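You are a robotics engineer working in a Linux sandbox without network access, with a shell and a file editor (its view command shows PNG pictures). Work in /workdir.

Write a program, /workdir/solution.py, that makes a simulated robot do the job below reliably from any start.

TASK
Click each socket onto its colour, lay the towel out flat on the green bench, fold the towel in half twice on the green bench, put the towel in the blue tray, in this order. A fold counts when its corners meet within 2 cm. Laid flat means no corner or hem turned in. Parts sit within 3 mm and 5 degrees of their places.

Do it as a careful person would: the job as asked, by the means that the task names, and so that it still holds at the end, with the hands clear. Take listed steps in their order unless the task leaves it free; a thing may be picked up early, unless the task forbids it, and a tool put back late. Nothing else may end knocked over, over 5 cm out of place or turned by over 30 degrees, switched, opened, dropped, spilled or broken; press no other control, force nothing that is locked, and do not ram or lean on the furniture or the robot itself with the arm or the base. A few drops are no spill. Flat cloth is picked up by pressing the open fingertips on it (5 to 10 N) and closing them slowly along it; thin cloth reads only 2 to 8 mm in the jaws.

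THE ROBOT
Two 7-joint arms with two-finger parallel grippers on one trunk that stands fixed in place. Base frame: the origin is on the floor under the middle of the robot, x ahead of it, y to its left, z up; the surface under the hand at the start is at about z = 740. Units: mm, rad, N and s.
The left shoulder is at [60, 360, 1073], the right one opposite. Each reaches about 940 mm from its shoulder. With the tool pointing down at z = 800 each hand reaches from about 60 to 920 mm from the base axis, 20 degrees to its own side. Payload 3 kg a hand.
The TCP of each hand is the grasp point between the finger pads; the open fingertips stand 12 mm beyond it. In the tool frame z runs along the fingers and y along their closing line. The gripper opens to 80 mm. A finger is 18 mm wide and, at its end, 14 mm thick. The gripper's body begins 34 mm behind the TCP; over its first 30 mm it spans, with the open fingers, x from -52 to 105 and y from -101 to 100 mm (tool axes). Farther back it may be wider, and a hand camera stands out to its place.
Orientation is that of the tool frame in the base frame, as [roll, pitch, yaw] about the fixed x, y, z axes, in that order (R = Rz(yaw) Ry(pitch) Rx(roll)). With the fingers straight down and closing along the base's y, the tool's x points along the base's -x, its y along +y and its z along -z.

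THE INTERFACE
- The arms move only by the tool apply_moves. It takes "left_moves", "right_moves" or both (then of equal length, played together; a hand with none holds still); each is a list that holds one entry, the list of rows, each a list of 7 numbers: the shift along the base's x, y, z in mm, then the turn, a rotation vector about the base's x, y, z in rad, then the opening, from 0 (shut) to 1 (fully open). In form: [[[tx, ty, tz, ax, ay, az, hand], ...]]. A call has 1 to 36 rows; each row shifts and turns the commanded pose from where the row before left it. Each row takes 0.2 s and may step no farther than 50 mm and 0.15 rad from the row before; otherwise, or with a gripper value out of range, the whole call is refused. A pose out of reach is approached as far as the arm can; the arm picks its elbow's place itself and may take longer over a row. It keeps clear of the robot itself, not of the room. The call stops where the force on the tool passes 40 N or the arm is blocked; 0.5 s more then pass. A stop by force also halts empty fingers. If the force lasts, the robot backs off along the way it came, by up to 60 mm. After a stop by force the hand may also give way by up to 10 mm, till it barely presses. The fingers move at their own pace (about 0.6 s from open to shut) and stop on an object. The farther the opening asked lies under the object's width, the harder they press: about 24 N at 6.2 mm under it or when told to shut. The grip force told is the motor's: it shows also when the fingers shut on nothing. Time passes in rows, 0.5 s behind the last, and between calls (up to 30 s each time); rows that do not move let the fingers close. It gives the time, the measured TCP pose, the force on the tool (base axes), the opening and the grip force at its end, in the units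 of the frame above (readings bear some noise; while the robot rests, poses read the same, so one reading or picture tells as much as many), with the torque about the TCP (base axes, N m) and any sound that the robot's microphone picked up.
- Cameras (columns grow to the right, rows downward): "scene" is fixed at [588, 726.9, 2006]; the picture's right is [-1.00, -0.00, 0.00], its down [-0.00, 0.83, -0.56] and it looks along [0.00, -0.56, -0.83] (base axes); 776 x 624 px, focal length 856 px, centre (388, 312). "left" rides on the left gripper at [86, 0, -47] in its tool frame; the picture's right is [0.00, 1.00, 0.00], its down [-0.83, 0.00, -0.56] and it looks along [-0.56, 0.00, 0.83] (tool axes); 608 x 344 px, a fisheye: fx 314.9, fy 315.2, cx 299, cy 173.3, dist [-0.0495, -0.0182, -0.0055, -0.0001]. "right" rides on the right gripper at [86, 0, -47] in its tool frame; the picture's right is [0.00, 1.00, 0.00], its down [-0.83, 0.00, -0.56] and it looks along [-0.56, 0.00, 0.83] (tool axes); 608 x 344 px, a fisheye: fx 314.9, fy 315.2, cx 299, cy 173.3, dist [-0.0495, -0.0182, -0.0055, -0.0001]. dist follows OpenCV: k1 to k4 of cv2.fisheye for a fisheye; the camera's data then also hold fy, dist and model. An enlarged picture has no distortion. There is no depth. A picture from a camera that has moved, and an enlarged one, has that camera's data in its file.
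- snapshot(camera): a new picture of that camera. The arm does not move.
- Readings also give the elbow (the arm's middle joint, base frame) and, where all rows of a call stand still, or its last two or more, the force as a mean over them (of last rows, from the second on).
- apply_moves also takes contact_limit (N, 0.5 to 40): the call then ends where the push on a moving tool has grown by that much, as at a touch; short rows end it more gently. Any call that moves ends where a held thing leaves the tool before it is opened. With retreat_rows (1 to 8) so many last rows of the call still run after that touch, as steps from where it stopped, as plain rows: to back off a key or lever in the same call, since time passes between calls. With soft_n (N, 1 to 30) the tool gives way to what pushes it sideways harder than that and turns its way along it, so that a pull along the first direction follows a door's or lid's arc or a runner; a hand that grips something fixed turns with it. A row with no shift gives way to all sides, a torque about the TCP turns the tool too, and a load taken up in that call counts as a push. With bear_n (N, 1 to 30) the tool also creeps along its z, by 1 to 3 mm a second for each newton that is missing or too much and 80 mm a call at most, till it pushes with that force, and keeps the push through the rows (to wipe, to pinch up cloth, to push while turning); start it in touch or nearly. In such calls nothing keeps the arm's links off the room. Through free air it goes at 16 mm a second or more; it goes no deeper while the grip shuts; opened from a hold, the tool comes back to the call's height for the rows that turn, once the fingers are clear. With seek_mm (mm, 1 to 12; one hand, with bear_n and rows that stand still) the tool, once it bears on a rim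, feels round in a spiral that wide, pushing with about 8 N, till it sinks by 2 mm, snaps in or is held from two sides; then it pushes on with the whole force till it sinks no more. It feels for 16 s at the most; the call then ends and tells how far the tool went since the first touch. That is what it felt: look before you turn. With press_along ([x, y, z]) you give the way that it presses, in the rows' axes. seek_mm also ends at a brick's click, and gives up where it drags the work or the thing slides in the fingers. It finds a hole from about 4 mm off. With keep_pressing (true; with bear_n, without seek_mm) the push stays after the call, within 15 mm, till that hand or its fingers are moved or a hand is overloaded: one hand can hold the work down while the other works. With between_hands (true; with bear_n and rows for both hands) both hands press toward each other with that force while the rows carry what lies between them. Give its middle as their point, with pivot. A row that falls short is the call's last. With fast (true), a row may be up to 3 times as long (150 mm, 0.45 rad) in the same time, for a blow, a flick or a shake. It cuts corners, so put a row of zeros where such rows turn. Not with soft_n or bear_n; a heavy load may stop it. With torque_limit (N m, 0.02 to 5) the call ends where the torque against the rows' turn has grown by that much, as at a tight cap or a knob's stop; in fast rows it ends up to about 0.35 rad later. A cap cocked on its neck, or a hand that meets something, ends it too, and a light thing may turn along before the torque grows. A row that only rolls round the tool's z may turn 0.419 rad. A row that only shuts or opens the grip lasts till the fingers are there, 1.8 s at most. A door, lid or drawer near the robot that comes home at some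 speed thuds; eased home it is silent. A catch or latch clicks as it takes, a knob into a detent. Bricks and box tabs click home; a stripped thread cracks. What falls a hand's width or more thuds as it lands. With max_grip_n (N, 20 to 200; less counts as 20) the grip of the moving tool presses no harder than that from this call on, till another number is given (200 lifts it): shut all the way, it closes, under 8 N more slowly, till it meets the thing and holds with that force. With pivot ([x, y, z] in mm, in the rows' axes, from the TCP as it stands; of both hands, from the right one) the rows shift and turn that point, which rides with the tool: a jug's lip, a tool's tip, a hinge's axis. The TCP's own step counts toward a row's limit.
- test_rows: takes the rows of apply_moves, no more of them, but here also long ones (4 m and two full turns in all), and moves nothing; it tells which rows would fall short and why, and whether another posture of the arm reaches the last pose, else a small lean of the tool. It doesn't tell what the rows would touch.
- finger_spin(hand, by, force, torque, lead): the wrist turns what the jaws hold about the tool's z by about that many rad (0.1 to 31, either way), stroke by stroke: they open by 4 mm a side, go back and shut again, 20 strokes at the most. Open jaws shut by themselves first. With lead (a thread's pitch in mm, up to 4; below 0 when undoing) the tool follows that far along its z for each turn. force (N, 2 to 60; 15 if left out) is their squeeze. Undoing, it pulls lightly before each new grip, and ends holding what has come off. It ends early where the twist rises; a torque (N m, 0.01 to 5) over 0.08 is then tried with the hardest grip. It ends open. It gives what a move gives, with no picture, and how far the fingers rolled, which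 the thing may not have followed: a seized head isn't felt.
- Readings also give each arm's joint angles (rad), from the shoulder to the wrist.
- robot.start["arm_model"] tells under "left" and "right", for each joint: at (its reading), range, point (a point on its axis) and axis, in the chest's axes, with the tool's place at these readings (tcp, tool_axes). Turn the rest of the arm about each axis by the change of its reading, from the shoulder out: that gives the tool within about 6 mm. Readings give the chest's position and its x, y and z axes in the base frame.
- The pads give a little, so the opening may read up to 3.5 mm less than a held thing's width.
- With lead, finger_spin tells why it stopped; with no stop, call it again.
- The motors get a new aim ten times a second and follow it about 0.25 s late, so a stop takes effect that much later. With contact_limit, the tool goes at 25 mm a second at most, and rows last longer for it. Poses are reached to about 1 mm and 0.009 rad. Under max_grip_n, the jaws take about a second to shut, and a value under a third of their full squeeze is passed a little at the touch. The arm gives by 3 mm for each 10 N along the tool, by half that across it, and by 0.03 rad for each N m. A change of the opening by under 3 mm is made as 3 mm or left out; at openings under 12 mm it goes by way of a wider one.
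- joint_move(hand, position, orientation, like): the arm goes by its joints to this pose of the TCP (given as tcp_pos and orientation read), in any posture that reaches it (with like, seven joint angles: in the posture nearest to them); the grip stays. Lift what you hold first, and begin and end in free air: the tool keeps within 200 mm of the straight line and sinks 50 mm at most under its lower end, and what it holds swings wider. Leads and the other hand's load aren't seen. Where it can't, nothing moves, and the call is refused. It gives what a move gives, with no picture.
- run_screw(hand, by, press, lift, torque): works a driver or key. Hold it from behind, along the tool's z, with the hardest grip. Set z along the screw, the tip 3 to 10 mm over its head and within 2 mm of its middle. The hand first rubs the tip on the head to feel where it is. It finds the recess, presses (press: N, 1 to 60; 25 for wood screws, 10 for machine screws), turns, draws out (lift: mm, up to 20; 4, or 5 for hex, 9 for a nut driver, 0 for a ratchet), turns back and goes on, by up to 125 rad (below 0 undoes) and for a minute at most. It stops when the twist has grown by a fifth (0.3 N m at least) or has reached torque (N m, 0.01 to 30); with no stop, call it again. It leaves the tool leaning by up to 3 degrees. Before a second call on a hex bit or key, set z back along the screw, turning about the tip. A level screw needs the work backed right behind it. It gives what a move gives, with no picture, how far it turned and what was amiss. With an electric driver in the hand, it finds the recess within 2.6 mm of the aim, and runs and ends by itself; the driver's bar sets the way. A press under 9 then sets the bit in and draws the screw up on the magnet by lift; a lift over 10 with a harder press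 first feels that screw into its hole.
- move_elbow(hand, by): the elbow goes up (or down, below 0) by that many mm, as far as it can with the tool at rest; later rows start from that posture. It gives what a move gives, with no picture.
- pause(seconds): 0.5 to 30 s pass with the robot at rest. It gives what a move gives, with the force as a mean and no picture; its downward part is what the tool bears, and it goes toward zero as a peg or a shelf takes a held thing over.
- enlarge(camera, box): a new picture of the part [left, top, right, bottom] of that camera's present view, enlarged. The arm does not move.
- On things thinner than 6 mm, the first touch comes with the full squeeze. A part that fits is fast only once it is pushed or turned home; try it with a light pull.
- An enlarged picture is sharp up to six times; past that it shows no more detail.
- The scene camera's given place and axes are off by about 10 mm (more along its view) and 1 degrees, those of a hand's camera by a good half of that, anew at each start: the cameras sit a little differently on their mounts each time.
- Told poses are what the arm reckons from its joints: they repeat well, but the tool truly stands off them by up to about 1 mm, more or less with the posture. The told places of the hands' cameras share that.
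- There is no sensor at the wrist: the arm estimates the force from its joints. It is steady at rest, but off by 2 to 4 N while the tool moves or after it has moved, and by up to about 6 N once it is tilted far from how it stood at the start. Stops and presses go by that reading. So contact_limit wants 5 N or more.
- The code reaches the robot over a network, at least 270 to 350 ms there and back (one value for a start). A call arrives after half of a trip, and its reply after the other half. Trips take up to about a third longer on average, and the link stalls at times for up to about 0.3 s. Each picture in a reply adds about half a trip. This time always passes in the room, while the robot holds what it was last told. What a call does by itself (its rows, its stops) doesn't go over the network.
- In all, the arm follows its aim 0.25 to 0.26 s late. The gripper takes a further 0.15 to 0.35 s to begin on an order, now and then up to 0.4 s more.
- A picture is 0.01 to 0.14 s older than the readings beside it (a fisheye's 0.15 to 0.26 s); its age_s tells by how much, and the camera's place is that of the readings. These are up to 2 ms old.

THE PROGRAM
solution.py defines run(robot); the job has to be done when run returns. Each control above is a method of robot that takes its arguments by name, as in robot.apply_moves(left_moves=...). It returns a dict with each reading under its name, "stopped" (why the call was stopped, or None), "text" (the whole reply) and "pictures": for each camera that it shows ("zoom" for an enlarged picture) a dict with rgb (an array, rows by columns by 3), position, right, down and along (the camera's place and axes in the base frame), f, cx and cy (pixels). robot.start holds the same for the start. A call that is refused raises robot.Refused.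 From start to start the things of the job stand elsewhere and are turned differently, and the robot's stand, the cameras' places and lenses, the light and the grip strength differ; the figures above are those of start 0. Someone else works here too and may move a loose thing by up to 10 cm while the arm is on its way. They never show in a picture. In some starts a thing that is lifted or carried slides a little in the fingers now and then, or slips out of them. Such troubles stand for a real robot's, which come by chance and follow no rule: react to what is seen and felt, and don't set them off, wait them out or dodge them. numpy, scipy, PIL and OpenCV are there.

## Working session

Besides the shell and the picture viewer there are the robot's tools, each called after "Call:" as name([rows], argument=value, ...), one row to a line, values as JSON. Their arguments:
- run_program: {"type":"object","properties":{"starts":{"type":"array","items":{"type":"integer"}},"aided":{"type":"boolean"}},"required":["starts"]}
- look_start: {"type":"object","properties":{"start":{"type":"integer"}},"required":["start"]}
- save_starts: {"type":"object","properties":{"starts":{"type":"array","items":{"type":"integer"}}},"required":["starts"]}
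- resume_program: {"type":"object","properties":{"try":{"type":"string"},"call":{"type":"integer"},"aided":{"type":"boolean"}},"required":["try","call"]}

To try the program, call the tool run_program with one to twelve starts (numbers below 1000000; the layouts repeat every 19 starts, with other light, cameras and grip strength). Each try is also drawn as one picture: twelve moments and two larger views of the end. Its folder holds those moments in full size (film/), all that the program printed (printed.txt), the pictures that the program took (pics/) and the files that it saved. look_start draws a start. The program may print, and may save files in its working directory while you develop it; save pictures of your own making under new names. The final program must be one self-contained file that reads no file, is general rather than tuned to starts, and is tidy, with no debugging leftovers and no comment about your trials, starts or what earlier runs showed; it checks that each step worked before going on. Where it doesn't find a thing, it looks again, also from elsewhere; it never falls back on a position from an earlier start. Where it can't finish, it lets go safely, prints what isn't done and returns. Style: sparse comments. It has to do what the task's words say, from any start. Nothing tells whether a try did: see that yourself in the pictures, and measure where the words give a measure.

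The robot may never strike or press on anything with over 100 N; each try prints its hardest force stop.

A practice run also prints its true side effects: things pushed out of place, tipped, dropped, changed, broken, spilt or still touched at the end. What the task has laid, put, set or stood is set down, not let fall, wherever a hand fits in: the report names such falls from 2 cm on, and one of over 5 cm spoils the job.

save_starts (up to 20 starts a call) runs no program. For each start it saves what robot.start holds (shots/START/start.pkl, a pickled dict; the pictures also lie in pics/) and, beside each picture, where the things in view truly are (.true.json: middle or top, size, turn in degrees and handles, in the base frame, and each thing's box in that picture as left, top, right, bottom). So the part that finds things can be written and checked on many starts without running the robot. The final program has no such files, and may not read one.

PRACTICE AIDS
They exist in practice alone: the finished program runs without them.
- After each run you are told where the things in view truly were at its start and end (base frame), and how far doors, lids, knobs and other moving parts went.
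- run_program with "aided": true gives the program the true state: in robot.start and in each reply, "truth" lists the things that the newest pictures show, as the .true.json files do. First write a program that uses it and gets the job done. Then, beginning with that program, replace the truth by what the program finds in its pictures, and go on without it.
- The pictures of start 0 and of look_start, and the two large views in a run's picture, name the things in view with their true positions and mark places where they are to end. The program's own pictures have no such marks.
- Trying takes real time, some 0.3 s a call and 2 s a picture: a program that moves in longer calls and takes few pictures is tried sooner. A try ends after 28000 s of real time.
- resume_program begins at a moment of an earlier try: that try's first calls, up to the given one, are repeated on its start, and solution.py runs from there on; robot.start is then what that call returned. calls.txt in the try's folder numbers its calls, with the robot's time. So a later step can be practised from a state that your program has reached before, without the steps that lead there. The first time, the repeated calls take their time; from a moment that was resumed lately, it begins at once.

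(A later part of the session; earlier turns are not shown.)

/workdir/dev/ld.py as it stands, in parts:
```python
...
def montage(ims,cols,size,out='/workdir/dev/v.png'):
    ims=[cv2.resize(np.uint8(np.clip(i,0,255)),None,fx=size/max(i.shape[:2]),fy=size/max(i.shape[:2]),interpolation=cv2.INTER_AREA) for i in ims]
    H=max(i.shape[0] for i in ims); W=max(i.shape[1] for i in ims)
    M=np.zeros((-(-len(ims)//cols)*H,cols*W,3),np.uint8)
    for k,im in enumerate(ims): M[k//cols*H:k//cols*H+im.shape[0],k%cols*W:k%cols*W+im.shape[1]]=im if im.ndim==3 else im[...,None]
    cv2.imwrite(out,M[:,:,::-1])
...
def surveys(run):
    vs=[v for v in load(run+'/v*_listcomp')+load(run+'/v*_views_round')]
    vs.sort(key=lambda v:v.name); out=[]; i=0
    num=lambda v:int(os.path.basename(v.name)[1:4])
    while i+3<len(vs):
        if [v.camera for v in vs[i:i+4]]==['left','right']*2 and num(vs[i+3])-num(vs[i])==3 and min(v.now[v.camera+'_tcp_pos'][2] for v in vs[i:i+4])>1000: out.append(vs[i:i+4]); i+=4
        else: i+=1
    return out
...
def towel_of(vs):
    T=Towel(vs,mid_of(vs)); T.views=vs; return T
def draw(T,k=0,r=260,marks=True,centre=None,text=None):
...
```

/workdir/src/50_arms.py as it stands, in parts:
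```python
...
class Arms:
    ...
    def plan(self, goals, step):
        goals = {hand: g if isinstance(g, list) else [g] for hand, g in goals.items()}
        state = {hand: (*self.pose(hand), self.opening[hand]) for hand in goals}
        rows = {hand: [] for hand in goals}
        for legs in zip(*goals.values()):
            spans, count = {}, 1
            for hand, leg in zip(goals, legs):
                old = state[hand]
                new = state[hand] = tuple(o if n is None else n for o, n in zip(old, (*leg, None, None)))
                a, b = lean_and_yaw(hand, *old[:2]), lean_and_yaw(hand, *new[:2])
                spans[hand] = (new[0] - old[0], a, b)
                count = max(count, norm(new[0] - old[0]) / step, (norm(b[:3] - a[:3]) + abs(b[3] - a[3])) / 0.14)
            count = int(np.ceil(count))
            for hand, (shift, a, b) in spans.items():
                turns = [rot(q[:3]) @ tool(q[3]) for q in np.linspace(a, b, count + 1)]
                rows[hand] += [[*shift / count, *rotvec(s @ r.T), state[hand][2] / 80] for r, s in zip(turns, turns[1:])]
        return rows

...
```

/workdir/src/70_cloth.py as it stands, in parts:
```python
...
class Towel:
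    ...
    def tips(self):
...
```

Call:
run_program(starts=[13,4,1], aided=true)

```text
start 13: the program ran to its end; ended at 114 s after 61 calls; force stops 0; side effects: towel tray was pushed out of place; shop towel is still touched; picture: runs/033_start13/film.png
truly, at the start (base frame, mm): socket rail middle [567.0, 266.0, 763.0], turned -88.0 degrees; banded socket middle [473.0, 328.0, 768.0], turned -43.0 degrees; banded socket middle [581.0, 314.0, 768.0], turned -178.0 degrees; banded socket middle [732.0, 360.0, 768.0], turned -90.0 degrees; banded socket middle [666.0, 349.0, 768.0], turned 136.0 degrees; banded socket middle [592.0, 442.0, 750.0], turned -162.0 degrees; banded socket middle [548.0, 406.0, 768.0], turned 83.0 degrees; banded socket middle [673.0, 403.0, 768.0], turned -176.0 degrees; banded socket middle [487.0, 453.0, 754.0], turned -169.0 degrees; towel middle [610.0, -14.0, 761.0], its own corners [[638.0, -51.0, 741.0], [716.0, 42.0, 744.0], [564.0, 52.0, 741.0], [540.0, -132.0, 741.0]], 26% lying open; green bench top [770.0, -10.0, 740.0], turned -90.0 degrees; towel tray top [568.0, -329.0, 744.0], turned -104.0 degrees; blue tray middle [568.0, -329.0, 755.0], turned -104.0 degrees; socket board middle [565.0, 324.0, 746.0], turned -88.0 degrees
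truly, at the end (base frame, mm): socket rail middle [567.0, 266.0, 763.0], turned -88.0 degrees; banded socket middle [473.0, 328.0, 768.0], turned -43.0 degrees; banded socket middle [581.0, 314.0, 768.0], turned -178.0 degrees; banded socket middle [732.0, 360.0, 768.0], turned -90.0 degrees; banded socket middle [666.0, 349.0, 768.0], turned 136.0 degrees; banded socket middle [592.0, 442.0, 750.0], turned -162.0 degrees; banded socket middle [548.0, 406.0, 768.0], turned 83.0 degrees; banded socket middle [673.0, 403.0, 768.0], turned -176.0 degrees; banded socket middle [487.0, 453.0, 754.0], turned -169.0 degrees; towel middle [610.0, -14.0, 761.0], its own corners [[638.0, -51.0, 741.0], [716.0, 42.0, 744.0], [564.0, 52.0, 741.0], [540.0, -135.0, 741.0]], 25% lying open; green bench top [770.0, -10.0, 740.0], turned -90.0 degrees; towel tray top [597.0, -419.0, 744.0], turned -90.0 degrees; blue tray middle [597.0, -419.0, 755.0], turned -90.0 degrees; socket board middle [565.0, 324.0, 746.0], turned -88.0 degrees
^^^
  File "solution.py", line 654, in move
    return self.play(self.plan(goals, step), **options)
                     ~~~~~~~~~^^^^^^^^^^^^^
  File "solution.py", line 640, in plan
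    rows[hand] += [[*shift / count, *rotvec(s @ r.T), state[hand][2] / 80] for r, s in zip(turns, turns[1:])]
                                                      ~~~~~~~~~~~^^^
IndexError: tuple index out of range

start 4: the program ran to its end; ended at 125 s after 63 calls; force stops 0; side effects: towel tray was pushed out of place; shop towel is still touched; picture: runs/033_start4/film.png
truly, at the start (base frame, mm): socket rail middle [569.0, 243.0, 763.0], turned -87.0 degrees; banded socket middle [532.0, 304.0, 768.0], turned 173.0 degrees; banded socket middle [628.0, 431.0, 748.0], turned 1.0 degrees; banded socket middle [425.0, 311.0, 768.0], turned -70.0 degrees; banded socket middle [446.0, 351.0, 768.0], turned -159.0 degrees; banded socket middle [721.0, 376.0, 768.0], turned -176.0 degrees; banded socket middle [406.0, 359.0, 768.0], turned -88.0 degrees; banded socket middle [606.0, 336.0, 768.0], turned -67.0 degrees; banded socket middle [547.0, 383.0, 768.0], turned 80.0 degrees; towel middle [607.0, -27.0, 760.0], its own corners [[644.0, -54.0, 741.0], [656.0, 58.0, 755.0], [557.0, 36.0, 741.0], [592.0, -166.0, 741.0]], 25% lying open; green bench top [770.0, -10.0, 740.0], turned -90.0 degrees; towel tray top [612.0, -366.0, 744.0], turned -97.0 degrees; socket board middle [566.0, 301.0, 746.0], turned -87.0 degrees; blue tray middle [612.0, -366.0, 755.0], turned -97.0 degrees
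truly, at the end (base frame, mm): socket rail middle [569.0, 243.0, 763.0], turned -87.0 degrees; banded socket middle [532.0, 304.0, 768.0], turned 173.0 degrees; banded socket middle [628.0, 431.0, 748.0], turned 1.0 degrees; banded socket middle [425.0, 311.0, 768.0], turned -70.0 degrees; banded socket middle [446.0, 351.0, 768.0], turned -159.0 degrees; banded socket middle [721.0, 376.0, 768.0], turned -176.0 degrees; banded socket middle [406.0, 359.0, 768.0], turned -88.0 degrees; banded socket middle [606.0, 336.0, 768.0], turned -67.0 degrees; banded socket middle [547.0, 383.0, 768.0], turned 80.0 degrees; towel middle [607.0, -28.0, 760.0], its own corners [[644.0, -54.0, 741.0], [656.0, 59.0, 756.0], [557.0, 36.0, 741.0], [596.0, -167.0, 741.0]], 24% lying open; green bench top [770.0, -10.0, 740.0], turned -90.0 degrees; towel tray top [595.0, -456.0, 744.0], turned -90.0 degrees; blue tray middle [595.0, -456.0, 755.0], turned -90.0 degrees; socket board middle [566.0, 301.0, 746.0], turned -87.0 degrees
^^^
  File "solution.py", line 654, in move
    return self.play(self.plan(goals, step), **options)
                     ~~~~~~~~~^^^^^^^^^^^^^
  File "solution.py", line 640, in plan
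    rows[hand] += [[*shift / count, *rotvec(s @ r.T), state[hand][2] / 80] for r, s in zip(turns, turns[1:])]
                                                      ~~~~~~~~~~~^^^
IndexError: tuple index out of range

start 1: the program ran to its end; ended at 120 s after 61 calls; force stops 0; side effects: towel tray was pushed out of place; shop towel is still touched; picture: runs/033_start1/film.png
truly, at the start (base frame, mm): socket rail middle [508.0, 73.0, 763.0], turned 87.0 degrees; banded socket middle [380.0, 153.0, 768.0], turned -46.0 degrees; banded socket middle [473.0, 164.0, 768.0], turned 34.0 degrees; banded socket middle [287.0, 255.0, 749.0], turned 16.0 degrees; banded socket middle [486.0, 235.0, 768.0], turned -100.0 degrees; banded socket middle [599.0, 256.0, 768.0], turned 48.0 degrees; banded socket middle [328.0, 136.0, 768.0], turned -19.0 degrees; banded socket middle [560.0, 173.0, 768.0], turned 158.0 degrees; banded socket middle [427.0, 160.0, 768.0], turned -8.0 degrees; towel middle [481.0, -207.0, 759.0], its own corners [[507.0, -233.0, 741.0], [554.0, -121.0, 746.0], [446.0, -127.0, 741.0], [407.0, -338.0, 754.0]], 30% lying open; green bench top [670.0, -160.0, 740.0], turned -90.0 degrees; towel tray top [443.0, -479.0, 744.0], turned -102.0 degrees; socket board middle [461.0, 155.0, 746.0], turned -82.0 degrees; blue tray middle [443.0, -479.0, 755.0], turned -102.0 degrees
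truly, at the end (base frame, mm): socket rail middle [508.0, 73.0, 763.0], turned 87.0 degrees; banded socket middle [380.0, 153.0, 768.0], turned -46.0 degrees; banded socket middle [473.0, 164.0, 768.0], turned 34.0 degrees; banded socket middle [287.0, 255.0, 749.0], turned 16.0 degrees; banded socket middle [486.0, 235.0, 768.0], turned -100.0 degrees; banded socket middle [599.0, 256.0, 768.0], turned 48.0 degrees; banded socket middle [328.0, 136.0, 768.0], turned -19.0 degrees; banded socket middle [560.0, 173.0, 768.0], turned 158.0 degrees; banded socket middle [427.0, 160.0, 768.0], turned -8.0 degrees; towel middle [481.0, -207.0, 759.0], its own corners [[507.0, -233.0, 741.0], [554.0, -121.0, 746.0], [446.0, -127.0, 741.0], [407.0, -356.0, 747.0]], 31% lying open; green bench top [670.0, -160.0, 740.0], turned -90.0 degrees; towel tray top [497.0, -606.0, 744.0], turned -90.0 degrees; blue tray middle [497.0, -606.0, 755.0], turned -90.0 degrees
^^^
  File "solution.py", line 654, in move
    return self.play(self.plan(goals, step), **options)
                     ~~~~~~~~~^^^^^^^^^^^^^
  File "solution.py", line 640, in plan
    rows[hand] += [[*shift / count, *rotvec(s @ r.T), state[hand][2] / 80] for r, s in zip(turns, turns[1:])]
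                                                      ~~~~~~~~~~~^^^
IndexError: tuple index out of range
```

```bash
cd /workdir; sed -i 's/zip(old, (\*leg, None, None))/zip(old, (*leg, None, None, None))/' src/50_arms.py; cat dev/layouts.py; grep -vE '^straightened|joint_move' runs/033_start1/log.txt | cut -c1-220 | sed -n '28,100p'
```

```text
import json, glob, numpy as np, cv2
def things(s):
    d={}; socks={}
    for c in ('scene','left','right'):
        for x in json.load(open(f'/workdir/shots/{s}/pics/000_{c}.true.json'))['things']:
            if x['name']=='banded socket': socks[tuple(x['centre'])]=x
            else: d[x['name']]=x
    d['socks']=list(socks.values()); return d
def rect(c,size,yaw):
    a=np.radians(yaw); R=np.array([[np.cos(a),-np.sin(a)],[np.sin(a),np.cos(a)]])
    return np.array(c[:2])+(np.array([[1,1],[1,-1],[-1,-1],[-1,1]])*np.array(size[:2])/2)@R.T
if __name__=='__main__':
    ims=[]
    for s in range(19):
        d=things(s); im=np.full((300,400,3),255,np.uint8)
        f=lambda P:np.int32(np.c_[(700-np.atleast_2d(P)[:,1])/3.8,(1200-np.atleast_2d(P)[:,0])/3.5*3.5/3.8])
        b=d['green bench']; cv2.fillPoly(im,[f(rect(b['top'],b['size'],b['yaw']))],(170,220,170))
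        for n,c in (('socket board',(160,160,160)),('socket rail',(0,0,0)),('blue tray',(255,100,0))):
            if n in d: cv2.fillPoly(im,[f(rect(d[n]['centre'],d[n]['size'],d[n]['yaw']))],c)
        for y in (360,-360):
            for r in (790,860): cv2.circle(im,tuple(map(int,f([60,y])[0])),int(r/3.8),(0,0,200),1)
        t=d['towel']['centre']; cv2.polylines(im,[f(rect(t,[350,350],0))],True,(0,0,255))
        cv2.putText(im,str(s),(5,20),0,.7,(0,0,0),2); ims.append(im)
    ims.append(im*0)
    cv2.imwrite('dev/v.png',np.vstack([np.hstack(ims[i:i+4]) for i in range(0,20,4)]))
  #26 t=45 8  (l [514.1,56.7,830.9] (0 0 0) 80.00 0)  
  #27 v013_views_of left
  #28 t=48 8  (l [509.6,59.9,830.0] (-1 2 0) 80.00 0)  
  #29 v014_views_of left
  #30 t=51 12  (l [515.3,30.7,941.1] (1 -1 -1) 80.00 0)  
  #31 v015_views_of left
  #32 t=55 9  (l [472.5,176.5,1016.0] (0 0 0) 80.00 0)  
  #33 v016_views_of left
rail [509.2,72.0,764.9] [-0.1,0.3,57.3] 2866
rail [509.1,71.9,766.0] [-0.1,0.1,57.3] 2787 [2.87,-2.29,-0.48,0.77,0.51,0.11] [5.3,-1.7,7.5,0.2,0.0,0.3]
  #34 t=61 10  (l [675.7,-85.2,1105.4] (0 0 0) 80.00 0) (r [411.6,-377.0,1104.7] (2 -1 1) 80.00 0)  
  #35 v017_views_round left
  #36 v018_views_round right
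  #37 t=66 12  (l [412.1,-68.8,1105.8] (0 1 0) 80.00 0) (r [674.7,-363.6,1103.6] (1 0 2) 80.00 0)  
  #38 v019_views_round left
  #39 v020_views_round right
bench 258.00 38.58
  #40 t=70 15  (l [399.8,559.5,1069.8] (-1 0 1) 80.00 0)  
  #41 t=74 15  (r [503.9,-501.5,1084.7] (4 0 1) 80.00 0)  
  #42 v021_overlook right
tray [442.0,-478.4] -12.00 0.87
  #43 t=79 9  (r [566.4,-506.0,794.2] (1 0 0) 26.20 0)  
  #44 t=81 7 {'contact_limit': 9} (r [567.4,-505.1,764.0] (0 -1 2) 26.20 0)  
  #45 t=82 3  (r [567.3,-505.1,764.1] (-1 -2 4) 2.90 36)  
wall 2.90
  #46 t=85 10  (r [625.1,-606.6,764.6] (1 0 0) 2.90 37)  
  #47 t=87 1  (r [625.5,-606.7,765.0] (0 -1 0) 25.90 0)  
  #48 t=89 3  (r [626.5,-607.0,869.7] (0 -1 2) 25.90 0)  
  #49 t=92 9  (r [482.5,-626.1,1084.2] (1 0 2) 79.80 0)  
  #50 v022_overlook right
tray [498.0,-606.4] -1.00 0.88
  #51 t=97 18  (l [617.7,-83.7,1105.0] (-1 2 -2) 80.00 0) (r [354.6,-377.3,1105.2] (1 -2 0) 79.80 0)  
  #52 v023_views_round left
  #53 v024_views_round right
  #54 t=102 12  (l [356.0,-70.3,1106.4] (0 0 0) 80.00 0) (r [617.1,-361.8,1105.2] (0 -2 0) 79.80 0)  
  #55 v025_views_round left
  #56 v026_views_round right
STATE 0.28 open 0.30 z [1, 6, 1, 6] d [121, 108, 226, 155, 122, 273] [213.6,218.5,235.4,150.8] [20.2,36.9,13.2,13.6] [34.6,20.2,14.3,33.9]
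## by one right [404.9,-348.5] 0.84 3:1
  #57 t=108 19  (l [398.3,560.1,1070.4] (0 0 -1) 44.00 0) (r [410.0,-329.0,814.9] (1 0 2) 43.80 0)  
  #58 t=109 2  (r [410.6,-329.7,767.4] (0 -1 3) 43.80 0)  
  #59 t=110 3 {'contact_limit': 9} (r [410.8,-329.5,755.0] (1 0 3) 43.80 0)  
  #60 t=119 10 {'bear_n': 7} (r [410.2,-328.7,754.3] (2 -1 4) 0.60 0)  
  #61 t=120 4  (r [410.2,-328.7,754.3] (0 -1 3) 0.60 0)  
pinched (0.60)
Traceback (most recent call last):
  File "solution.py", line 1882, in run
    try: _run(_Spy(robot))
         ~~~~^^^^^^^^^^^^^
  File "solution.py", line 1841, in run
    job.put_in_tray(job.fold_again(job.fold_once(job.lay_flat())))
                                                 ~~~~~~~~~~~~^^
  File "solution.py", line 1562, in lay_flat
    self.spread(towel)
    ~~~~~~~~~~~^^^^^^^
  File "solution.py", line 1629, in spread
    self.pinch(station, 44)
    ~~~~~~~~~~^^^^^^^^^^^^^
  File "solution.py", line 1516, in pinch
    arms.move({hand: [(at(p, TOUCH + 20),), (None, None, wide), ()] for hand, (p, _) in station.items()})
    ~~~~~~~~~^^^^^^^^^^^^^^^^^^^^^^^^^^^^^^^^^^^^^^^^^^^^^^^^^^^^^^^^^^^^^^^^^^^^^^^^^^^^^^^^^^^^^^^^^^^^
  File "solution.py", line 654, in move
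    return self.play(self.plan(goals, step), **options)
                     ~~~~~~~~~^^^^^^^^^^^^^
  File "solution.py", line 640, in plan
    rows[hand] += [[*shift / count, *rotvec(s @ r.T), state[hand][2] / 80] for r, s in zip(turns, turns[1:])]
                                                      ~~~~~~~~~~~^^^
IndexError: tuple index out of range

real time 134.33
```

```bash
cd /workdir; for s in 13 4; do grep -vE '^straightened|joint_move' runs/033_start$s/log.txt | cut -c1-220 | grep -A8 '^STATE' ; done; grep -h -E 'pinch|width' runs/02[0-9]*/log.txt | cut -c1-120 | head -60; grep -n "def pinch" -A28 dev/old_80.py
```

```text
STATE 0.24 open 0.26 z [1, 4, 1, 1] d [121, 152, 185, 127, 126, 247] [215.5,198.4,211.8,183.1] [61.4,34.0,7.8,6.2] [67.3,20.2,13.1,49.8]
## by one right [540.4,-130.0] 0.93 3:2
  #58 t=108 15  (l [398.9,559.1,1069.9] (-1 0 -1) 44.00 0) (r [545.7,-111.5,814.6] (-1 -1 1) 43.50 0)  
  #59 t=109 2  (r [547.1,-111.1,765.9] (0 0 1) 43.50 0)  
  #60 t=111 3 {'contact_limit': 9} (r [546.6,-110.6,756.3] (-1 -1 0) 43.50 0)  
  #61 t=114 10 {'bear_n': 7} (r [547.3,-109.9,753.9] (-2 0 6) 0.00 26)  
pinched (0.00)
Traceback (most recent call last):
  File "solution.py", line 1882, in run
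STATE 0.24 open 0.25 z [1, 15, 1, 1] d [113, 102, 205, 123, 125, 233] [206.9,183.9,192.0,157.4] [16.2,37.7,11.0,23.4] [26.4,21.9,24.4,26.0]
## by one right [592.5,-165.3] 0.91 3:0
  #60 t=118 16  (l [400.3,559.8,1069.2] (-1 0 1) 44.10 0) (r [589.0,-146.4,815.0] (1 0 0) 44.10 0)  
  #61 t=119 2  (r [588.9,-145.4,766.0] (1 1 1) 44.10 0)  
  #62 t=122 3 {'contact_limit': 9} (r [588.4,-145.6,755.3] (1 0 1) 44.10 0)  
  #63 t=125 10 {'bear_n': 7} (r [589.6,-144.8,754.5] (2 0 8) 0.00 16)  
pinched (0.00)
Traceback (most recent call last):
  File "solution.py", line 1882, in run
pinched (2.60 2.50)
    pinch(arms,poses,44); tr(arms,'pinched2')
  File "solution.py", line 1417, in pinch
pinched (2.50 2.50)
pinched (6.80 6.20)
TR pinched2 open 0.51 top 757.00 [[400.0,87.0,741.0],[401.0,84.0,754.0],[762.0,99.0,744.0],[766.0,103.0,741.0]] [3.0,361
pinched (2.30 2.50)
TR pinched2 open 0.43 top 774.00 [[439.0,109.0,741.0],[439.0,103.0,754.0],[749.0,93.0,755.0],[749.0,91.0,750.0]] [6.0,31
TR pinched2 open 0.48 top 763.00 [[420.0,89.0,741.0],[422.0,85.0,754.0],[760.0,96.0,747.0],[760.0,93.0,741.0]] [4.0,338.
TR pinched2 open 0.47 top 759.00 [[453.0,-201.0,741.0],[458.0,-208.0,749.0],[438.0,152.0,744.0],[437.0,157.0,741.0]] [9.
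TR pinched2 open 0.48 top 763.00 [[407.0,89.0,741.0],[409.0,85.0,754.0],[747.0,95.0,763.0],[745.0,87.0,743.0]] [4.0,338.
95:    def pinch(self, poses, opening=PINCH):
96-        arms = self.arms
97-        arms.travel({h: [(at(arms.tcp(h), max(arms.tcp(h)[2], BENCH + 120)),), (at(p, BENCH + 120), axes, opening), (at(p, TOUCH + 12),)]
98-                     for h, (p, axes) in poses.items()})
99-        arms.move({h: (at(p, TOUCH + 1),) for h, (p, _) in poses.items()}, step=5, contact_limit=9)
100-        arms.grip(poses, [opening, *np.arange(opening, 0, -8), 0, 0, 0], bear_n=6)
101-        note([arms.look(h, arms.tcp(h), 55).name for h in poses if arms.width(h) < 0.8])
102-        if min(arms.now[h + "_grip_force"] for h in poses) < 12:
103-            arms.grip(poses, [0] * 4)
104-        note("pinched", [arms.width(h) for h in poses])
105-
106-    def unpinch(self, hands, opening=PINCH, press=4):
107-        arms = self.arms
108-        arms.move({h: (at(arms.tcp(h), TOUCH + 2),) for h in hands}, step=5, contact_limit=9)
109-        arms.grip(hands, [0, *np.arange(8, opening + 1, 8), opening], **({"bear_n": press} if press else {}))
110-        arms.move({h: [(at(arms.tcp(h), TOUCH + 25),), (at(arms.tcp(h), BENCH + 120),)] for h in hands}, step=25)
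111-
112-    def can_pinch(self, hand, p, yaw):
113-        return (in_reach(hand, p, tool(yaw)) and wrist_angle(hand, p, yaw)[1] < 2.7
114-                and clearance(p + 8 * UP, tool(yaw), self.opening, self.obstacles + 8 * UP) > 8)
115-
116-    def plan_spread(self, towel, tips):
117-        """How to take two tips, one to a hand: the poses at the pinch, the final axes, and the way to lay along x."""
118-        line = tips["left"].xy - tips["right"].xy
119-        swing = wrap(np.pi / 2 - heading(line))
120-        if abs(swing) > 1.9:
121-            return None
122-        lay = 1 if (towel.middle - tips["right"].xy) @ across(line) > 0 else -1
123-        choices = {hand: [] for hand in HANDS}
```

```bash
cd /workdir; sed -n 116,230p dev/old_80.py; ls runs | tr '\n' ' '
```

```text
    def plan_spread(self, towel, tips):
        """How to take two tips, one to a hand: the poses at the pinch, the final axes, and the way to lay along x."""
        line = tips["left"].xy - tips["right"].xy
        swing = wrap(np.pi / 2 - heading(line))
        if abs(swing) > 1.9:
            return None
        lay = 1 if (towel.middle - tips["right"].xy) @ across(line) > 0 else -1
        choices = {hand: [] for hand in HANDS}
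        a, b, closing, self.opening = self.style
        for hand, tip in tips.items():
            side = SIDE[hand]
            turn = swing + wrap(heading([-lay, -side]) - heading(tip.inward) - swing)
            p = at(tip.xy, TOUCH) + rot(-turn * UP) @ [-lay * a, -side * b, 0]
            for flip in (0, np.pi):
                yaw = heading([-lay * np.cos(closing), -side * np.sin(closing)]) + flip - turn
                final = wrist_angle(hand, p, yaw)[0] + turn
                angle, strain = wrist_angle(hand, self.middle + [0, 150 * side], final)
                if self.can_pinch(hand, p, yaw) and abs(angle - final) < 0.1 and strain < 2.45:
                    choices[hand].append((p, tool(yaw), tool(final)))
        for pair in product(*choices.values()):
            if arms_apart(dict(zip(HANDS, pair))) > 30:
                return dict(zip(HANDS, pair)), lay
        return None

    def abreast(self, x, span, z, axes=None):
        return {h: (np.array([x, self.middle[1] + SIDE[h] * span / 2, z]), axes and axes[h]) for h in HANDS}

    def follow(self, *stations, step=45.0):
        return self.arms.move({h: [station[h] for station in stations] for h in HANDS}, step)

    def farthest(self, span, z):
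        return next(x for x in np.arange(self.near_edge + 480, 0, -5.0)
                    if all(in_reach(h, pose[0], tool()) for h, pose in self.abreast(x, span, z).items()))

    def spread(self, holds, lay):
        """Lifts the towel by two places, pulls it taut and drags it down onto the bench."""
        arms = self.arms
        self.pinch({h: hold[:2] for h, hold in holds.items()}, self.opening)
        if min(arms.width(h) for h in HANDS) < 0.8:
            self.unpinch(HANDS, self.opening, press=4)
            raise Trouble("the fingers missed the towel")
        span = max(norm(holds["left"][0] - holds["right"][0]) - 45, 230)
        axes = {h: hold[2] for h, hold in holds.items()}
        self.follow({h: (at(hold[0], BENCH + 100),) for h, hold in holds.items()}, self.abreast(self.middle[0], span, HANG, axes))
        arms.move(self.abreast(self.middle[0], 490, HANG), step=5, contact_limit=5)
        span = norm(arms.tcp("left") - arms.tcp("right")) - self.slack
        note("taut", span + self.slack, [arms.width(h) for h in HANDS])
        near = self.near_edge + 50
        start, end = (self.farthest(span, HANG), near) if lay < 0 else (near + 10, near + 370)
        self.follow(self.abreast(start, span, HANG))
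        self.peek("hang")
        if self.ending == "back":
            self.follow(self.abreast(start, span, HANG - 15), self.abreast(end + 12 * lay, span, TOUCH + 40),
                        self.abreast(end, span, TOUCH + 8), step=30)
        else:
            self.follow(self.abreast(start, span, HANG - 15), self.abreast(end - 25 * lay, span, TOUCH + 22),
                        self.abreast(end, span, TOUCH + 8), step=30)
        self.unpinch(HANDS, self.opening, press=self.press)
        return span


002_start0 003_start7 004_start12 004_start4 004_start7 004_start8 005_start15 005_start8 005_start9 006_start15 006_start8 006_start9 007_start0 007_start1 007_start10 007_start13 007_start2 007_start9 008_start0 008_start10 008_start2 008_start9 009_start2 010_start0 010_start10 010_start2 010_start9 011_start1 011_start11 011_start12 011_start6 011_start9 012_start0 012_start12 012_start2 012_start4 012_start7 012_start8 013_start8 014_start8 015_start8 016_start12 016_start13 016_start15 016_start17 016_start4 016_start8 016_start9 017_start13 018_start13 019_start13 020_start13 021_start13 022_start13 023_start13 024_start13 025_start13 026_start13 027_start13 028_start13 029_start13 030_start13 031_start13 032_start13 033_start1 033_start13 033_start4 
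```

```bash
cd /workdir; for d in runs/01[2-9]*; do echo $d; grep -E '^(##|pinched|STATE|TROUBLE|taut|span)' $d/log.txt | cut -c1-130 | head -14; done | head -150
```

```text
runs/012_start0
STATE 0 open 0.43 top 807.00 area 0.48 box [355.4,240.3] (3 None None None None None None) [[483.0,-241.0,741.0],[534.0,-137.0,746
## None 3 1
pinched (1.90 0.00)
TROUBLE the fingers missed the towel
STATE 1 open 0.45 top 806.00 area 0.52 box [354.8,245.3] (3 None None None None None None) [[486.0,-247.0,741.0],[537.0,-143.0,744
## None 3 1
pinched (2.80 0.00)
TROUBLE the fingers missed the towel
STATE 2 open 0.48 top 804.00 area 0.54 box [359.9,252.8] (3 None None None None None None) [[487.0,-249.0,741.0],[548.0,-149.0,747
## None 3 1
pinched (3.70 0.00)
TROUBLE the fingers missed the towel
STATE 3 open 0.49 top 797.00 area 0.57 box [357.4,260.2] (3 None None None None None None) [[489.0,-254.0,741.0],[535.0,-137.0,742
## None 3 1
runs/012_start12
STATE 0 open 0.29 top 805.00 area 0.33 box [250.2,206.8] (3 None None None None None) [[579.0,-23.0,741.0],[658.0,60.0,743.0],[544
## None 3 1
pinched (2.40 0.00)
TROUBLE the fingers missed the towel
STATE 1 open 0.29 top 802.00 area 0.32 box [248.8,199.7] (3 None None None None None) [[581.0,-25.0,741.0],[653.0,49.0,743.0],[545
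## None 3 -1
pinched (2.80 0.00)
TROUBLE the fingers missed the towel
STATE 2 open 0.29 top 800.00 area 0.32 box [254.2,208.8] (3 None None None None None) [[581.0,-26.0,741.0],[655.0,50.0,745.0],[544
## None 3 -1
pinched (3.00 0.00)
TROUBLE the fingers missed the towel
STATE 3 open 0.28 top 799.00 area 0.31 box [258.3,206.2] (3 None None None None None None) [[581.0,-26.0,741.0],[654.0,50.0,745.0]
## None 3 -1
runs/012_start2
STATE 0 open 0.50 top 786.00 area 0.58 box [403.0,252.4] (None None None None 1 2) [[495.0,-247.0,741.0],[463.0,-82.0,741.0],[315.
## 1 None 1
pinched (0.00 0.00)
TROUBLE the fingers missed the towel
STATE 1 open 0.51 top 787.00 area 0.59 box [403.1,265.4] (None None None None 1 2) [[495.0,-248.0,741.0],[464.0,-83.0,741.0],[297.
## 1 None 1
pinched (2.40 1.60)
taut 459.71 (0.00 1.60)
STATE 2 open 0.32 top 796.00 area 0.35 box [336.5,197.6] (None 3 1 None) [[432.0,-442.0,760.0],[460.0,-291.0,741.0],[371.0,-445.0,
runs/012_start4
STATE 0 open 0.25 top 804.00 area 0.27 box [227.3,196.2] (None 3 None None None None None None 2 None) [[644.0,-54.0,741.0],[656.0
## 2 3 -1
pinched (6.90 0.00)
TROUBLE the fingers missed the towel
STATE 1 open 0.28 top 799.00 area 0.31 box [247.7,207.3] (3 None None None None None 1 None 2) [[647.0,-52.0,741.0],[630.0,76.0,77
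## 2 3 -1
pinched (2.40 2.40)
taut 309.70 (2.40 2.70)
STATE 2 open 0.88 top 771.00 area 1.03 box [356.7,376.7] (None 3 0 1 2) [[688.0,-237.0,741.0],[754.0,110.0,741.0],[378.0,114.0,744
## 2 3 -1
pinched (2.70 2.70)
taut 305.50 (2.70 2.70)
STATE 3 open 0.81 top 771.00 area 0.95 box [348.3,373.8] (None 0 1 2) [[650.0,-260.0,741.0],[753.0,59.0,741.0],[385.0,112.0,747.0]
## 1 0 1
runs/012_start7
STATE 0 open 0.21 top 813.00 area 0.23 box [229.0,144.2] (3 None None None None 1 None None) [[547.0,-87.0,741.0],[635.0,-8.0,742.
## None 3 1
pinched (7.70 0.00)
TROUBLE the fingers missed the towel
STATE 1 open 0.23 top 800.00 area 0.25 box [226.4,161.1] (3 None None None None 2 None) [[547.0,-90.0,741.0],[625.0,-7.0,742.0],[5
## 2 3 -1
pinched (2.40 0.00)
TROUBLE the fingers missed the towel
STATE 2 open 0.24 top 797.00 area 0.26 box [242.3,166.7] (3 None None None 1 None None None None) [[549.0,-91.0,741.0],[643.0,0.0,
## None 3 -1
pinched (2.40 0.00)
TROUBLE the fingers missed the towel
STATE 3 open 0.24 top 797.00 area 0.27 box [244.1,169.3] (3 None None 1 None 2 None None) [[551.0,-92.0,741.0],[648.0,-3.0,745.0],
## 2 3 -1
runs/012_start8
STATE 0 open 0.25 top 809.00 area 0.27 box [232.7,177.6] (3 None None 1 None 2 None) [[525.0,-86.0,741.0],[611.0,-30.0,751.0],[531
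## 2 3 -1
pinched (7.00 0.00)
TROUBLE the fingers missed the towel
STATE 1 open 0.28 top 802.00 area 0.32 box [239.4,199.6] (3 None None 1 None 2) [[529.0,-86.0,741.0],[607.0,-32.0,758.0],[550.0,58
## 2 3 -1
pinched (3.00 0.00)
TROUBLE the fingers missed the towel
STATE 2 open 0.30 top 799.00 area 0.33 box [245.4,204.0] (3 None None 1 None 2) [[529.0,-87.0,741.0],[608.0,-32.0,758.0],[546.0,69
## 2 3 -1
pinched (2.90 2.20)
taut 315.90 (2.90 2.20)
STATE 3 open 0.88 top 763.00 area 1.03 box [334.7,376.3] (3 None 0 1 2) [[689.0,-265.0,741.0],[639.0,104.0,741.0],[316.0,46.0,741.
## 2 3 -1
runs/013_start8
STATE 0 open 0.84 top 769.00 area 0.85 [[654.0,-313.0,741.0],[651.0,62.0,741.0],[324.0,46.0,741.0],[368.0,-290.0,742.0]]
STATE slid open 0.89 top 764.00 area 0.89 [[725.0,-311.0,741.0],[722.0,61.0,741.0],[383.0,47.0,741.0],[395.0,-290.0,741.0]]
runs/014_start8
STATE 0 open 0.84 top 769.00 area 0.84 [[654.0,-313.0,741.0],[651.0,62.0,741.0],[324.0,46.0,741.0],[368.0,-290.0,742.0]]
runs/015_start8
STATE 0 open 0.84 top 769.00 area 0.85 [[654.0,-313.0,741.0],[651.0,62.0,741.0],[324.0,46.0,741.0],[368.0,-290.0,742.0]]
runs/016_start12
STATE 0 open 0.29 top 805.00 area 0.28 [[579.0,-23.0,741.0],[658.0,60.0,743.0],[544.0,85.0,741.0],[452.0,-111.0,741.0]]
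## diag28 0 drag 10 None 3 False True 1
pinched (2.00 0.00)
TROUBLE the fingers missed the towel
STATE 1 open 0.31 top 800.00 area 0.29 [[590.0,-31.0,741.0],[683.0,62.0,748.0],[555.0,84.0,741.0],[455.0,-111.0,741.0]]
## diag28 0 drag 10 None 3 False True 1
pinched (7.00 0.00)
TROUBLE the fingers missed the towel
STATE 2 open 0.32 top 797.00 area 0.31 [[595.0,-35.0,741.0],[696.0,43.0,751.0],[562.0,79.0,741.0],[452.0,-112.0,741.0]]
## diag38 0 drag 25 None 3 False True -1
pinched (2.20 2.20)
taut 219.60 (2.20 2.20)
STATE 3 open 0.63 top 777.00 area 0.61 [[635.0,-111.0,741.0],[655.0,12.0,741.0],[451.0,106.0,741.0],[371.0,-168.0,743.0]]
## diag38 4 drag 10 0 3 False True 1
runs/016_start13
STATE 0 open 0.26 top 813.00 area 0.24 [[638.0,-51.0,741.0],[716.0,42.0,744.0],[564.0,52.0,741.0],[540.0,-132.0,741.0]]
## tip 4 drag 25 None 3 False True 1
pinched (2.40 2.90)
taut 451.00 (2.50 2.90)
STATE 1 open 0.48 top 777.00 area 0.46 [[579.0,-4.0,741.0],[773.0,137.0,763.0],[511.0,-26.0,741.0],[773.0,-222.0,741.0]]
## diag38 4 back 25 2 None True False -1
pinched (2.60 3.20)
taut 312.40 (2.50 3.20)
STATE 2 open 0.75 top 770.00 area 0.74 [[594.0,-169.0,741.0],[713.0,96.0,741.0],[372.0,135.0,743.0],[362.0,-165.0,741.0]]
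## x15 0 drag 10 2 1 True True 1
pinched (1.90 2.50)
taut 338.70 (1.90 2.20)
STATE 3 open 0.91 top 758.00 area 0.92 [[461.0,-230.0,741.0],[792.0,-213.0,741.0],[784.0,143.0,752.0],[439.0,117.0,741.0]]
## diag28 4 back 10 2 1 False False 1
runs/016_start15
STATE 0 open 0.25 top 810.00 area 0.23 [[556.0,-117.0,741.0],[562.0,12.0,753.0],[452.0,-23.0,741.0],[521.0,-249.0,743.0]]
## diag28 4 drag 25 2 3 True True -1
pinched (2.50 2.20)
taut 318.80 (2.50 2.20)
STATE 1 open 0.82 top 771.00 area 0.81 [[611.0,-251.0,741.0],[679.0,42.0,741.0],[318.0,40.0,747.0],[348.0,-286.0,742.0]]
## x24 4 drag 10 1 2 True False -1
pinched (1.80 10.40)
taut 335.90 (1.80 2.20)
STATE 2 open 0.91 top 759.00 area 0.89 [[650.0,63.0,741.0],[370.0,4.0,741.0],[324.0,-310.0,741.0],[610.0,-302.0,741.0]]
## diag28 0 drag 25 None 2 False True 1
pinched (2.20 2.20)
taut 481.70 (2.20 2.20)
STATE 3 open 0.50 top 754.00 area 0.48 [[739.0,135.0,741.0],[491.0,-116.0,751.0],[727.0,-396.0,743.0],[480.0,-131.0,744.0]]
## tip 4 drag 10 3 2 False False -1
runs/016_start17
STATE 0 open 0.25 top 813.00 area 0.22 [[595.0,-40.0,741.0],[623.0,81.0,742.0],[509.0,64.0,741.0],[540.0,-153.0,741.0]]
## diag38 0 drag 10 None 3 False True 1
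pinched (4.60 2.80)
taut 348.41 (4.60 3.00)
STATE 1 open 0.38 top 789.00 area 0.37 [[504.0,14.0,741.0],[748.0,109.0,769.0],[695.0,96.0,752.0],[717.0,-242.0,741.0]]
## diag38 0 drag 25 0 3 True False -1
pinched (2.00 2.80)
taut 277.00 (2.00 2.80)
STATE 2 open 0.63 top 784.00 area 0.61 [[312.0,103.0,741.0],[674.0,115.0,742.0],[637.0,-18.0,744.0],[314.0,-182.0,741.0]]
## diag38 0 back 25 1 0 True True -1
pinched (6.80 7.60)
taut 491.81 (2.60 0.00)
```

```bash
cd /workdir; cat > dev/q.py <<'E'
exec(open('/workdir/dev/ld.py').read())
ims=[]
for r in ('033_start13','033_start4','033_start1'):
    vs=surveys(r)[-1]; T=towel_of(vs)
    for k in (0,1,2,3): ims.append(draw(T,k,r=160))
    print([(t.xy,round(t.crisp,2),t.inward) for t in T.tips()])
montage(ims,4,320)
E
python3 dev/q.py
```

```text
[(array([ 540.56, -129.74]), np.float64(0.89), array([0.3 , 0.95])), (array([ 597.44, -102.01]), np.float64(0.01), array([-0.49,  0.87])), (array([629.16, -91.1 ]), np.float64(0.03), array([-0.36,  0.93])), (array([715.91, -30.02]), np.float64(0.08), array([-0.95,  0.3 ])), (array([718.38,  15.64]), np.float64(0.03), array([-1.  ,  0.03])), (array([680.38,  80.36]), np.float64(0.39), array([ 0.02, -1.  ])), (array([629.26,  56.18]), np.float64(0.04), array([ 0.03, -1.  ])), (array([575.35,  80.3 ]), np.float64(0.12), array([-0.36, -0.93])), (array([522.68,  75.24]), np.float64(0.02), array([ 0.48, -0.88]))]
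[(array([ 519.36, -116.73]), np.float64(0.17), array([0.75, 0.66])), (array([ 592.58, -164.9 ]), np.float64(0.89), array([-0.19,  0.98])), (array([ 647.15, -104.48]), np.float64(0.03), array([-0.49,  0.87])), (array([673.71, -99.88]), np.float64(0.32), array([-0.52,  0.85])), (array([698.33, -54.88]), np.float64(0.1), array([-1.  ,  0.02])), (array([695.34,   1.64]), np.float64(0.04), array([-0.99, -0.11])), (array([678.28,  48.16]), np.float64(0.06), array([-0.84, -0.55])), (array([617.65,  87.51]), np.float64(0.4), array([ 0.17, -0.98])), (array([547.89,  51.16]), np.float64(0.16), array([ 0.37, -0.93])), (array([516.28,  24.54]), np.float64(0.03), array([ 0.83, -0.56]))]
[(array([ 405.34, -348.7 ]), np.float64(0.85), array([0.26, 0.96])), (array([ 503.45, -300.17]), np.float64(0.13), array([-0.57,  0.82])), (array([ 581.28, -206.22]), np.float64(0.07), array([-0.98,  0.21])), (array([ 577.32, -158.9 ]), np.float64(0.02), array([-0.98, -0.21])), (array([ 525.89, -105.59]), np.float64(0.18), array([ 0.04, -1.  ])), (array([ 474.01, -107.41]), np.float64(0.05), array([-0.23, -0.97])), (array([ 402.14, -114.85]), np.float64(0.02), array([ 0.41, -0.91])), (array([ 342.24, -207.57]), np.float64(0.26), array([ 1.  , -0.02]))]
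```

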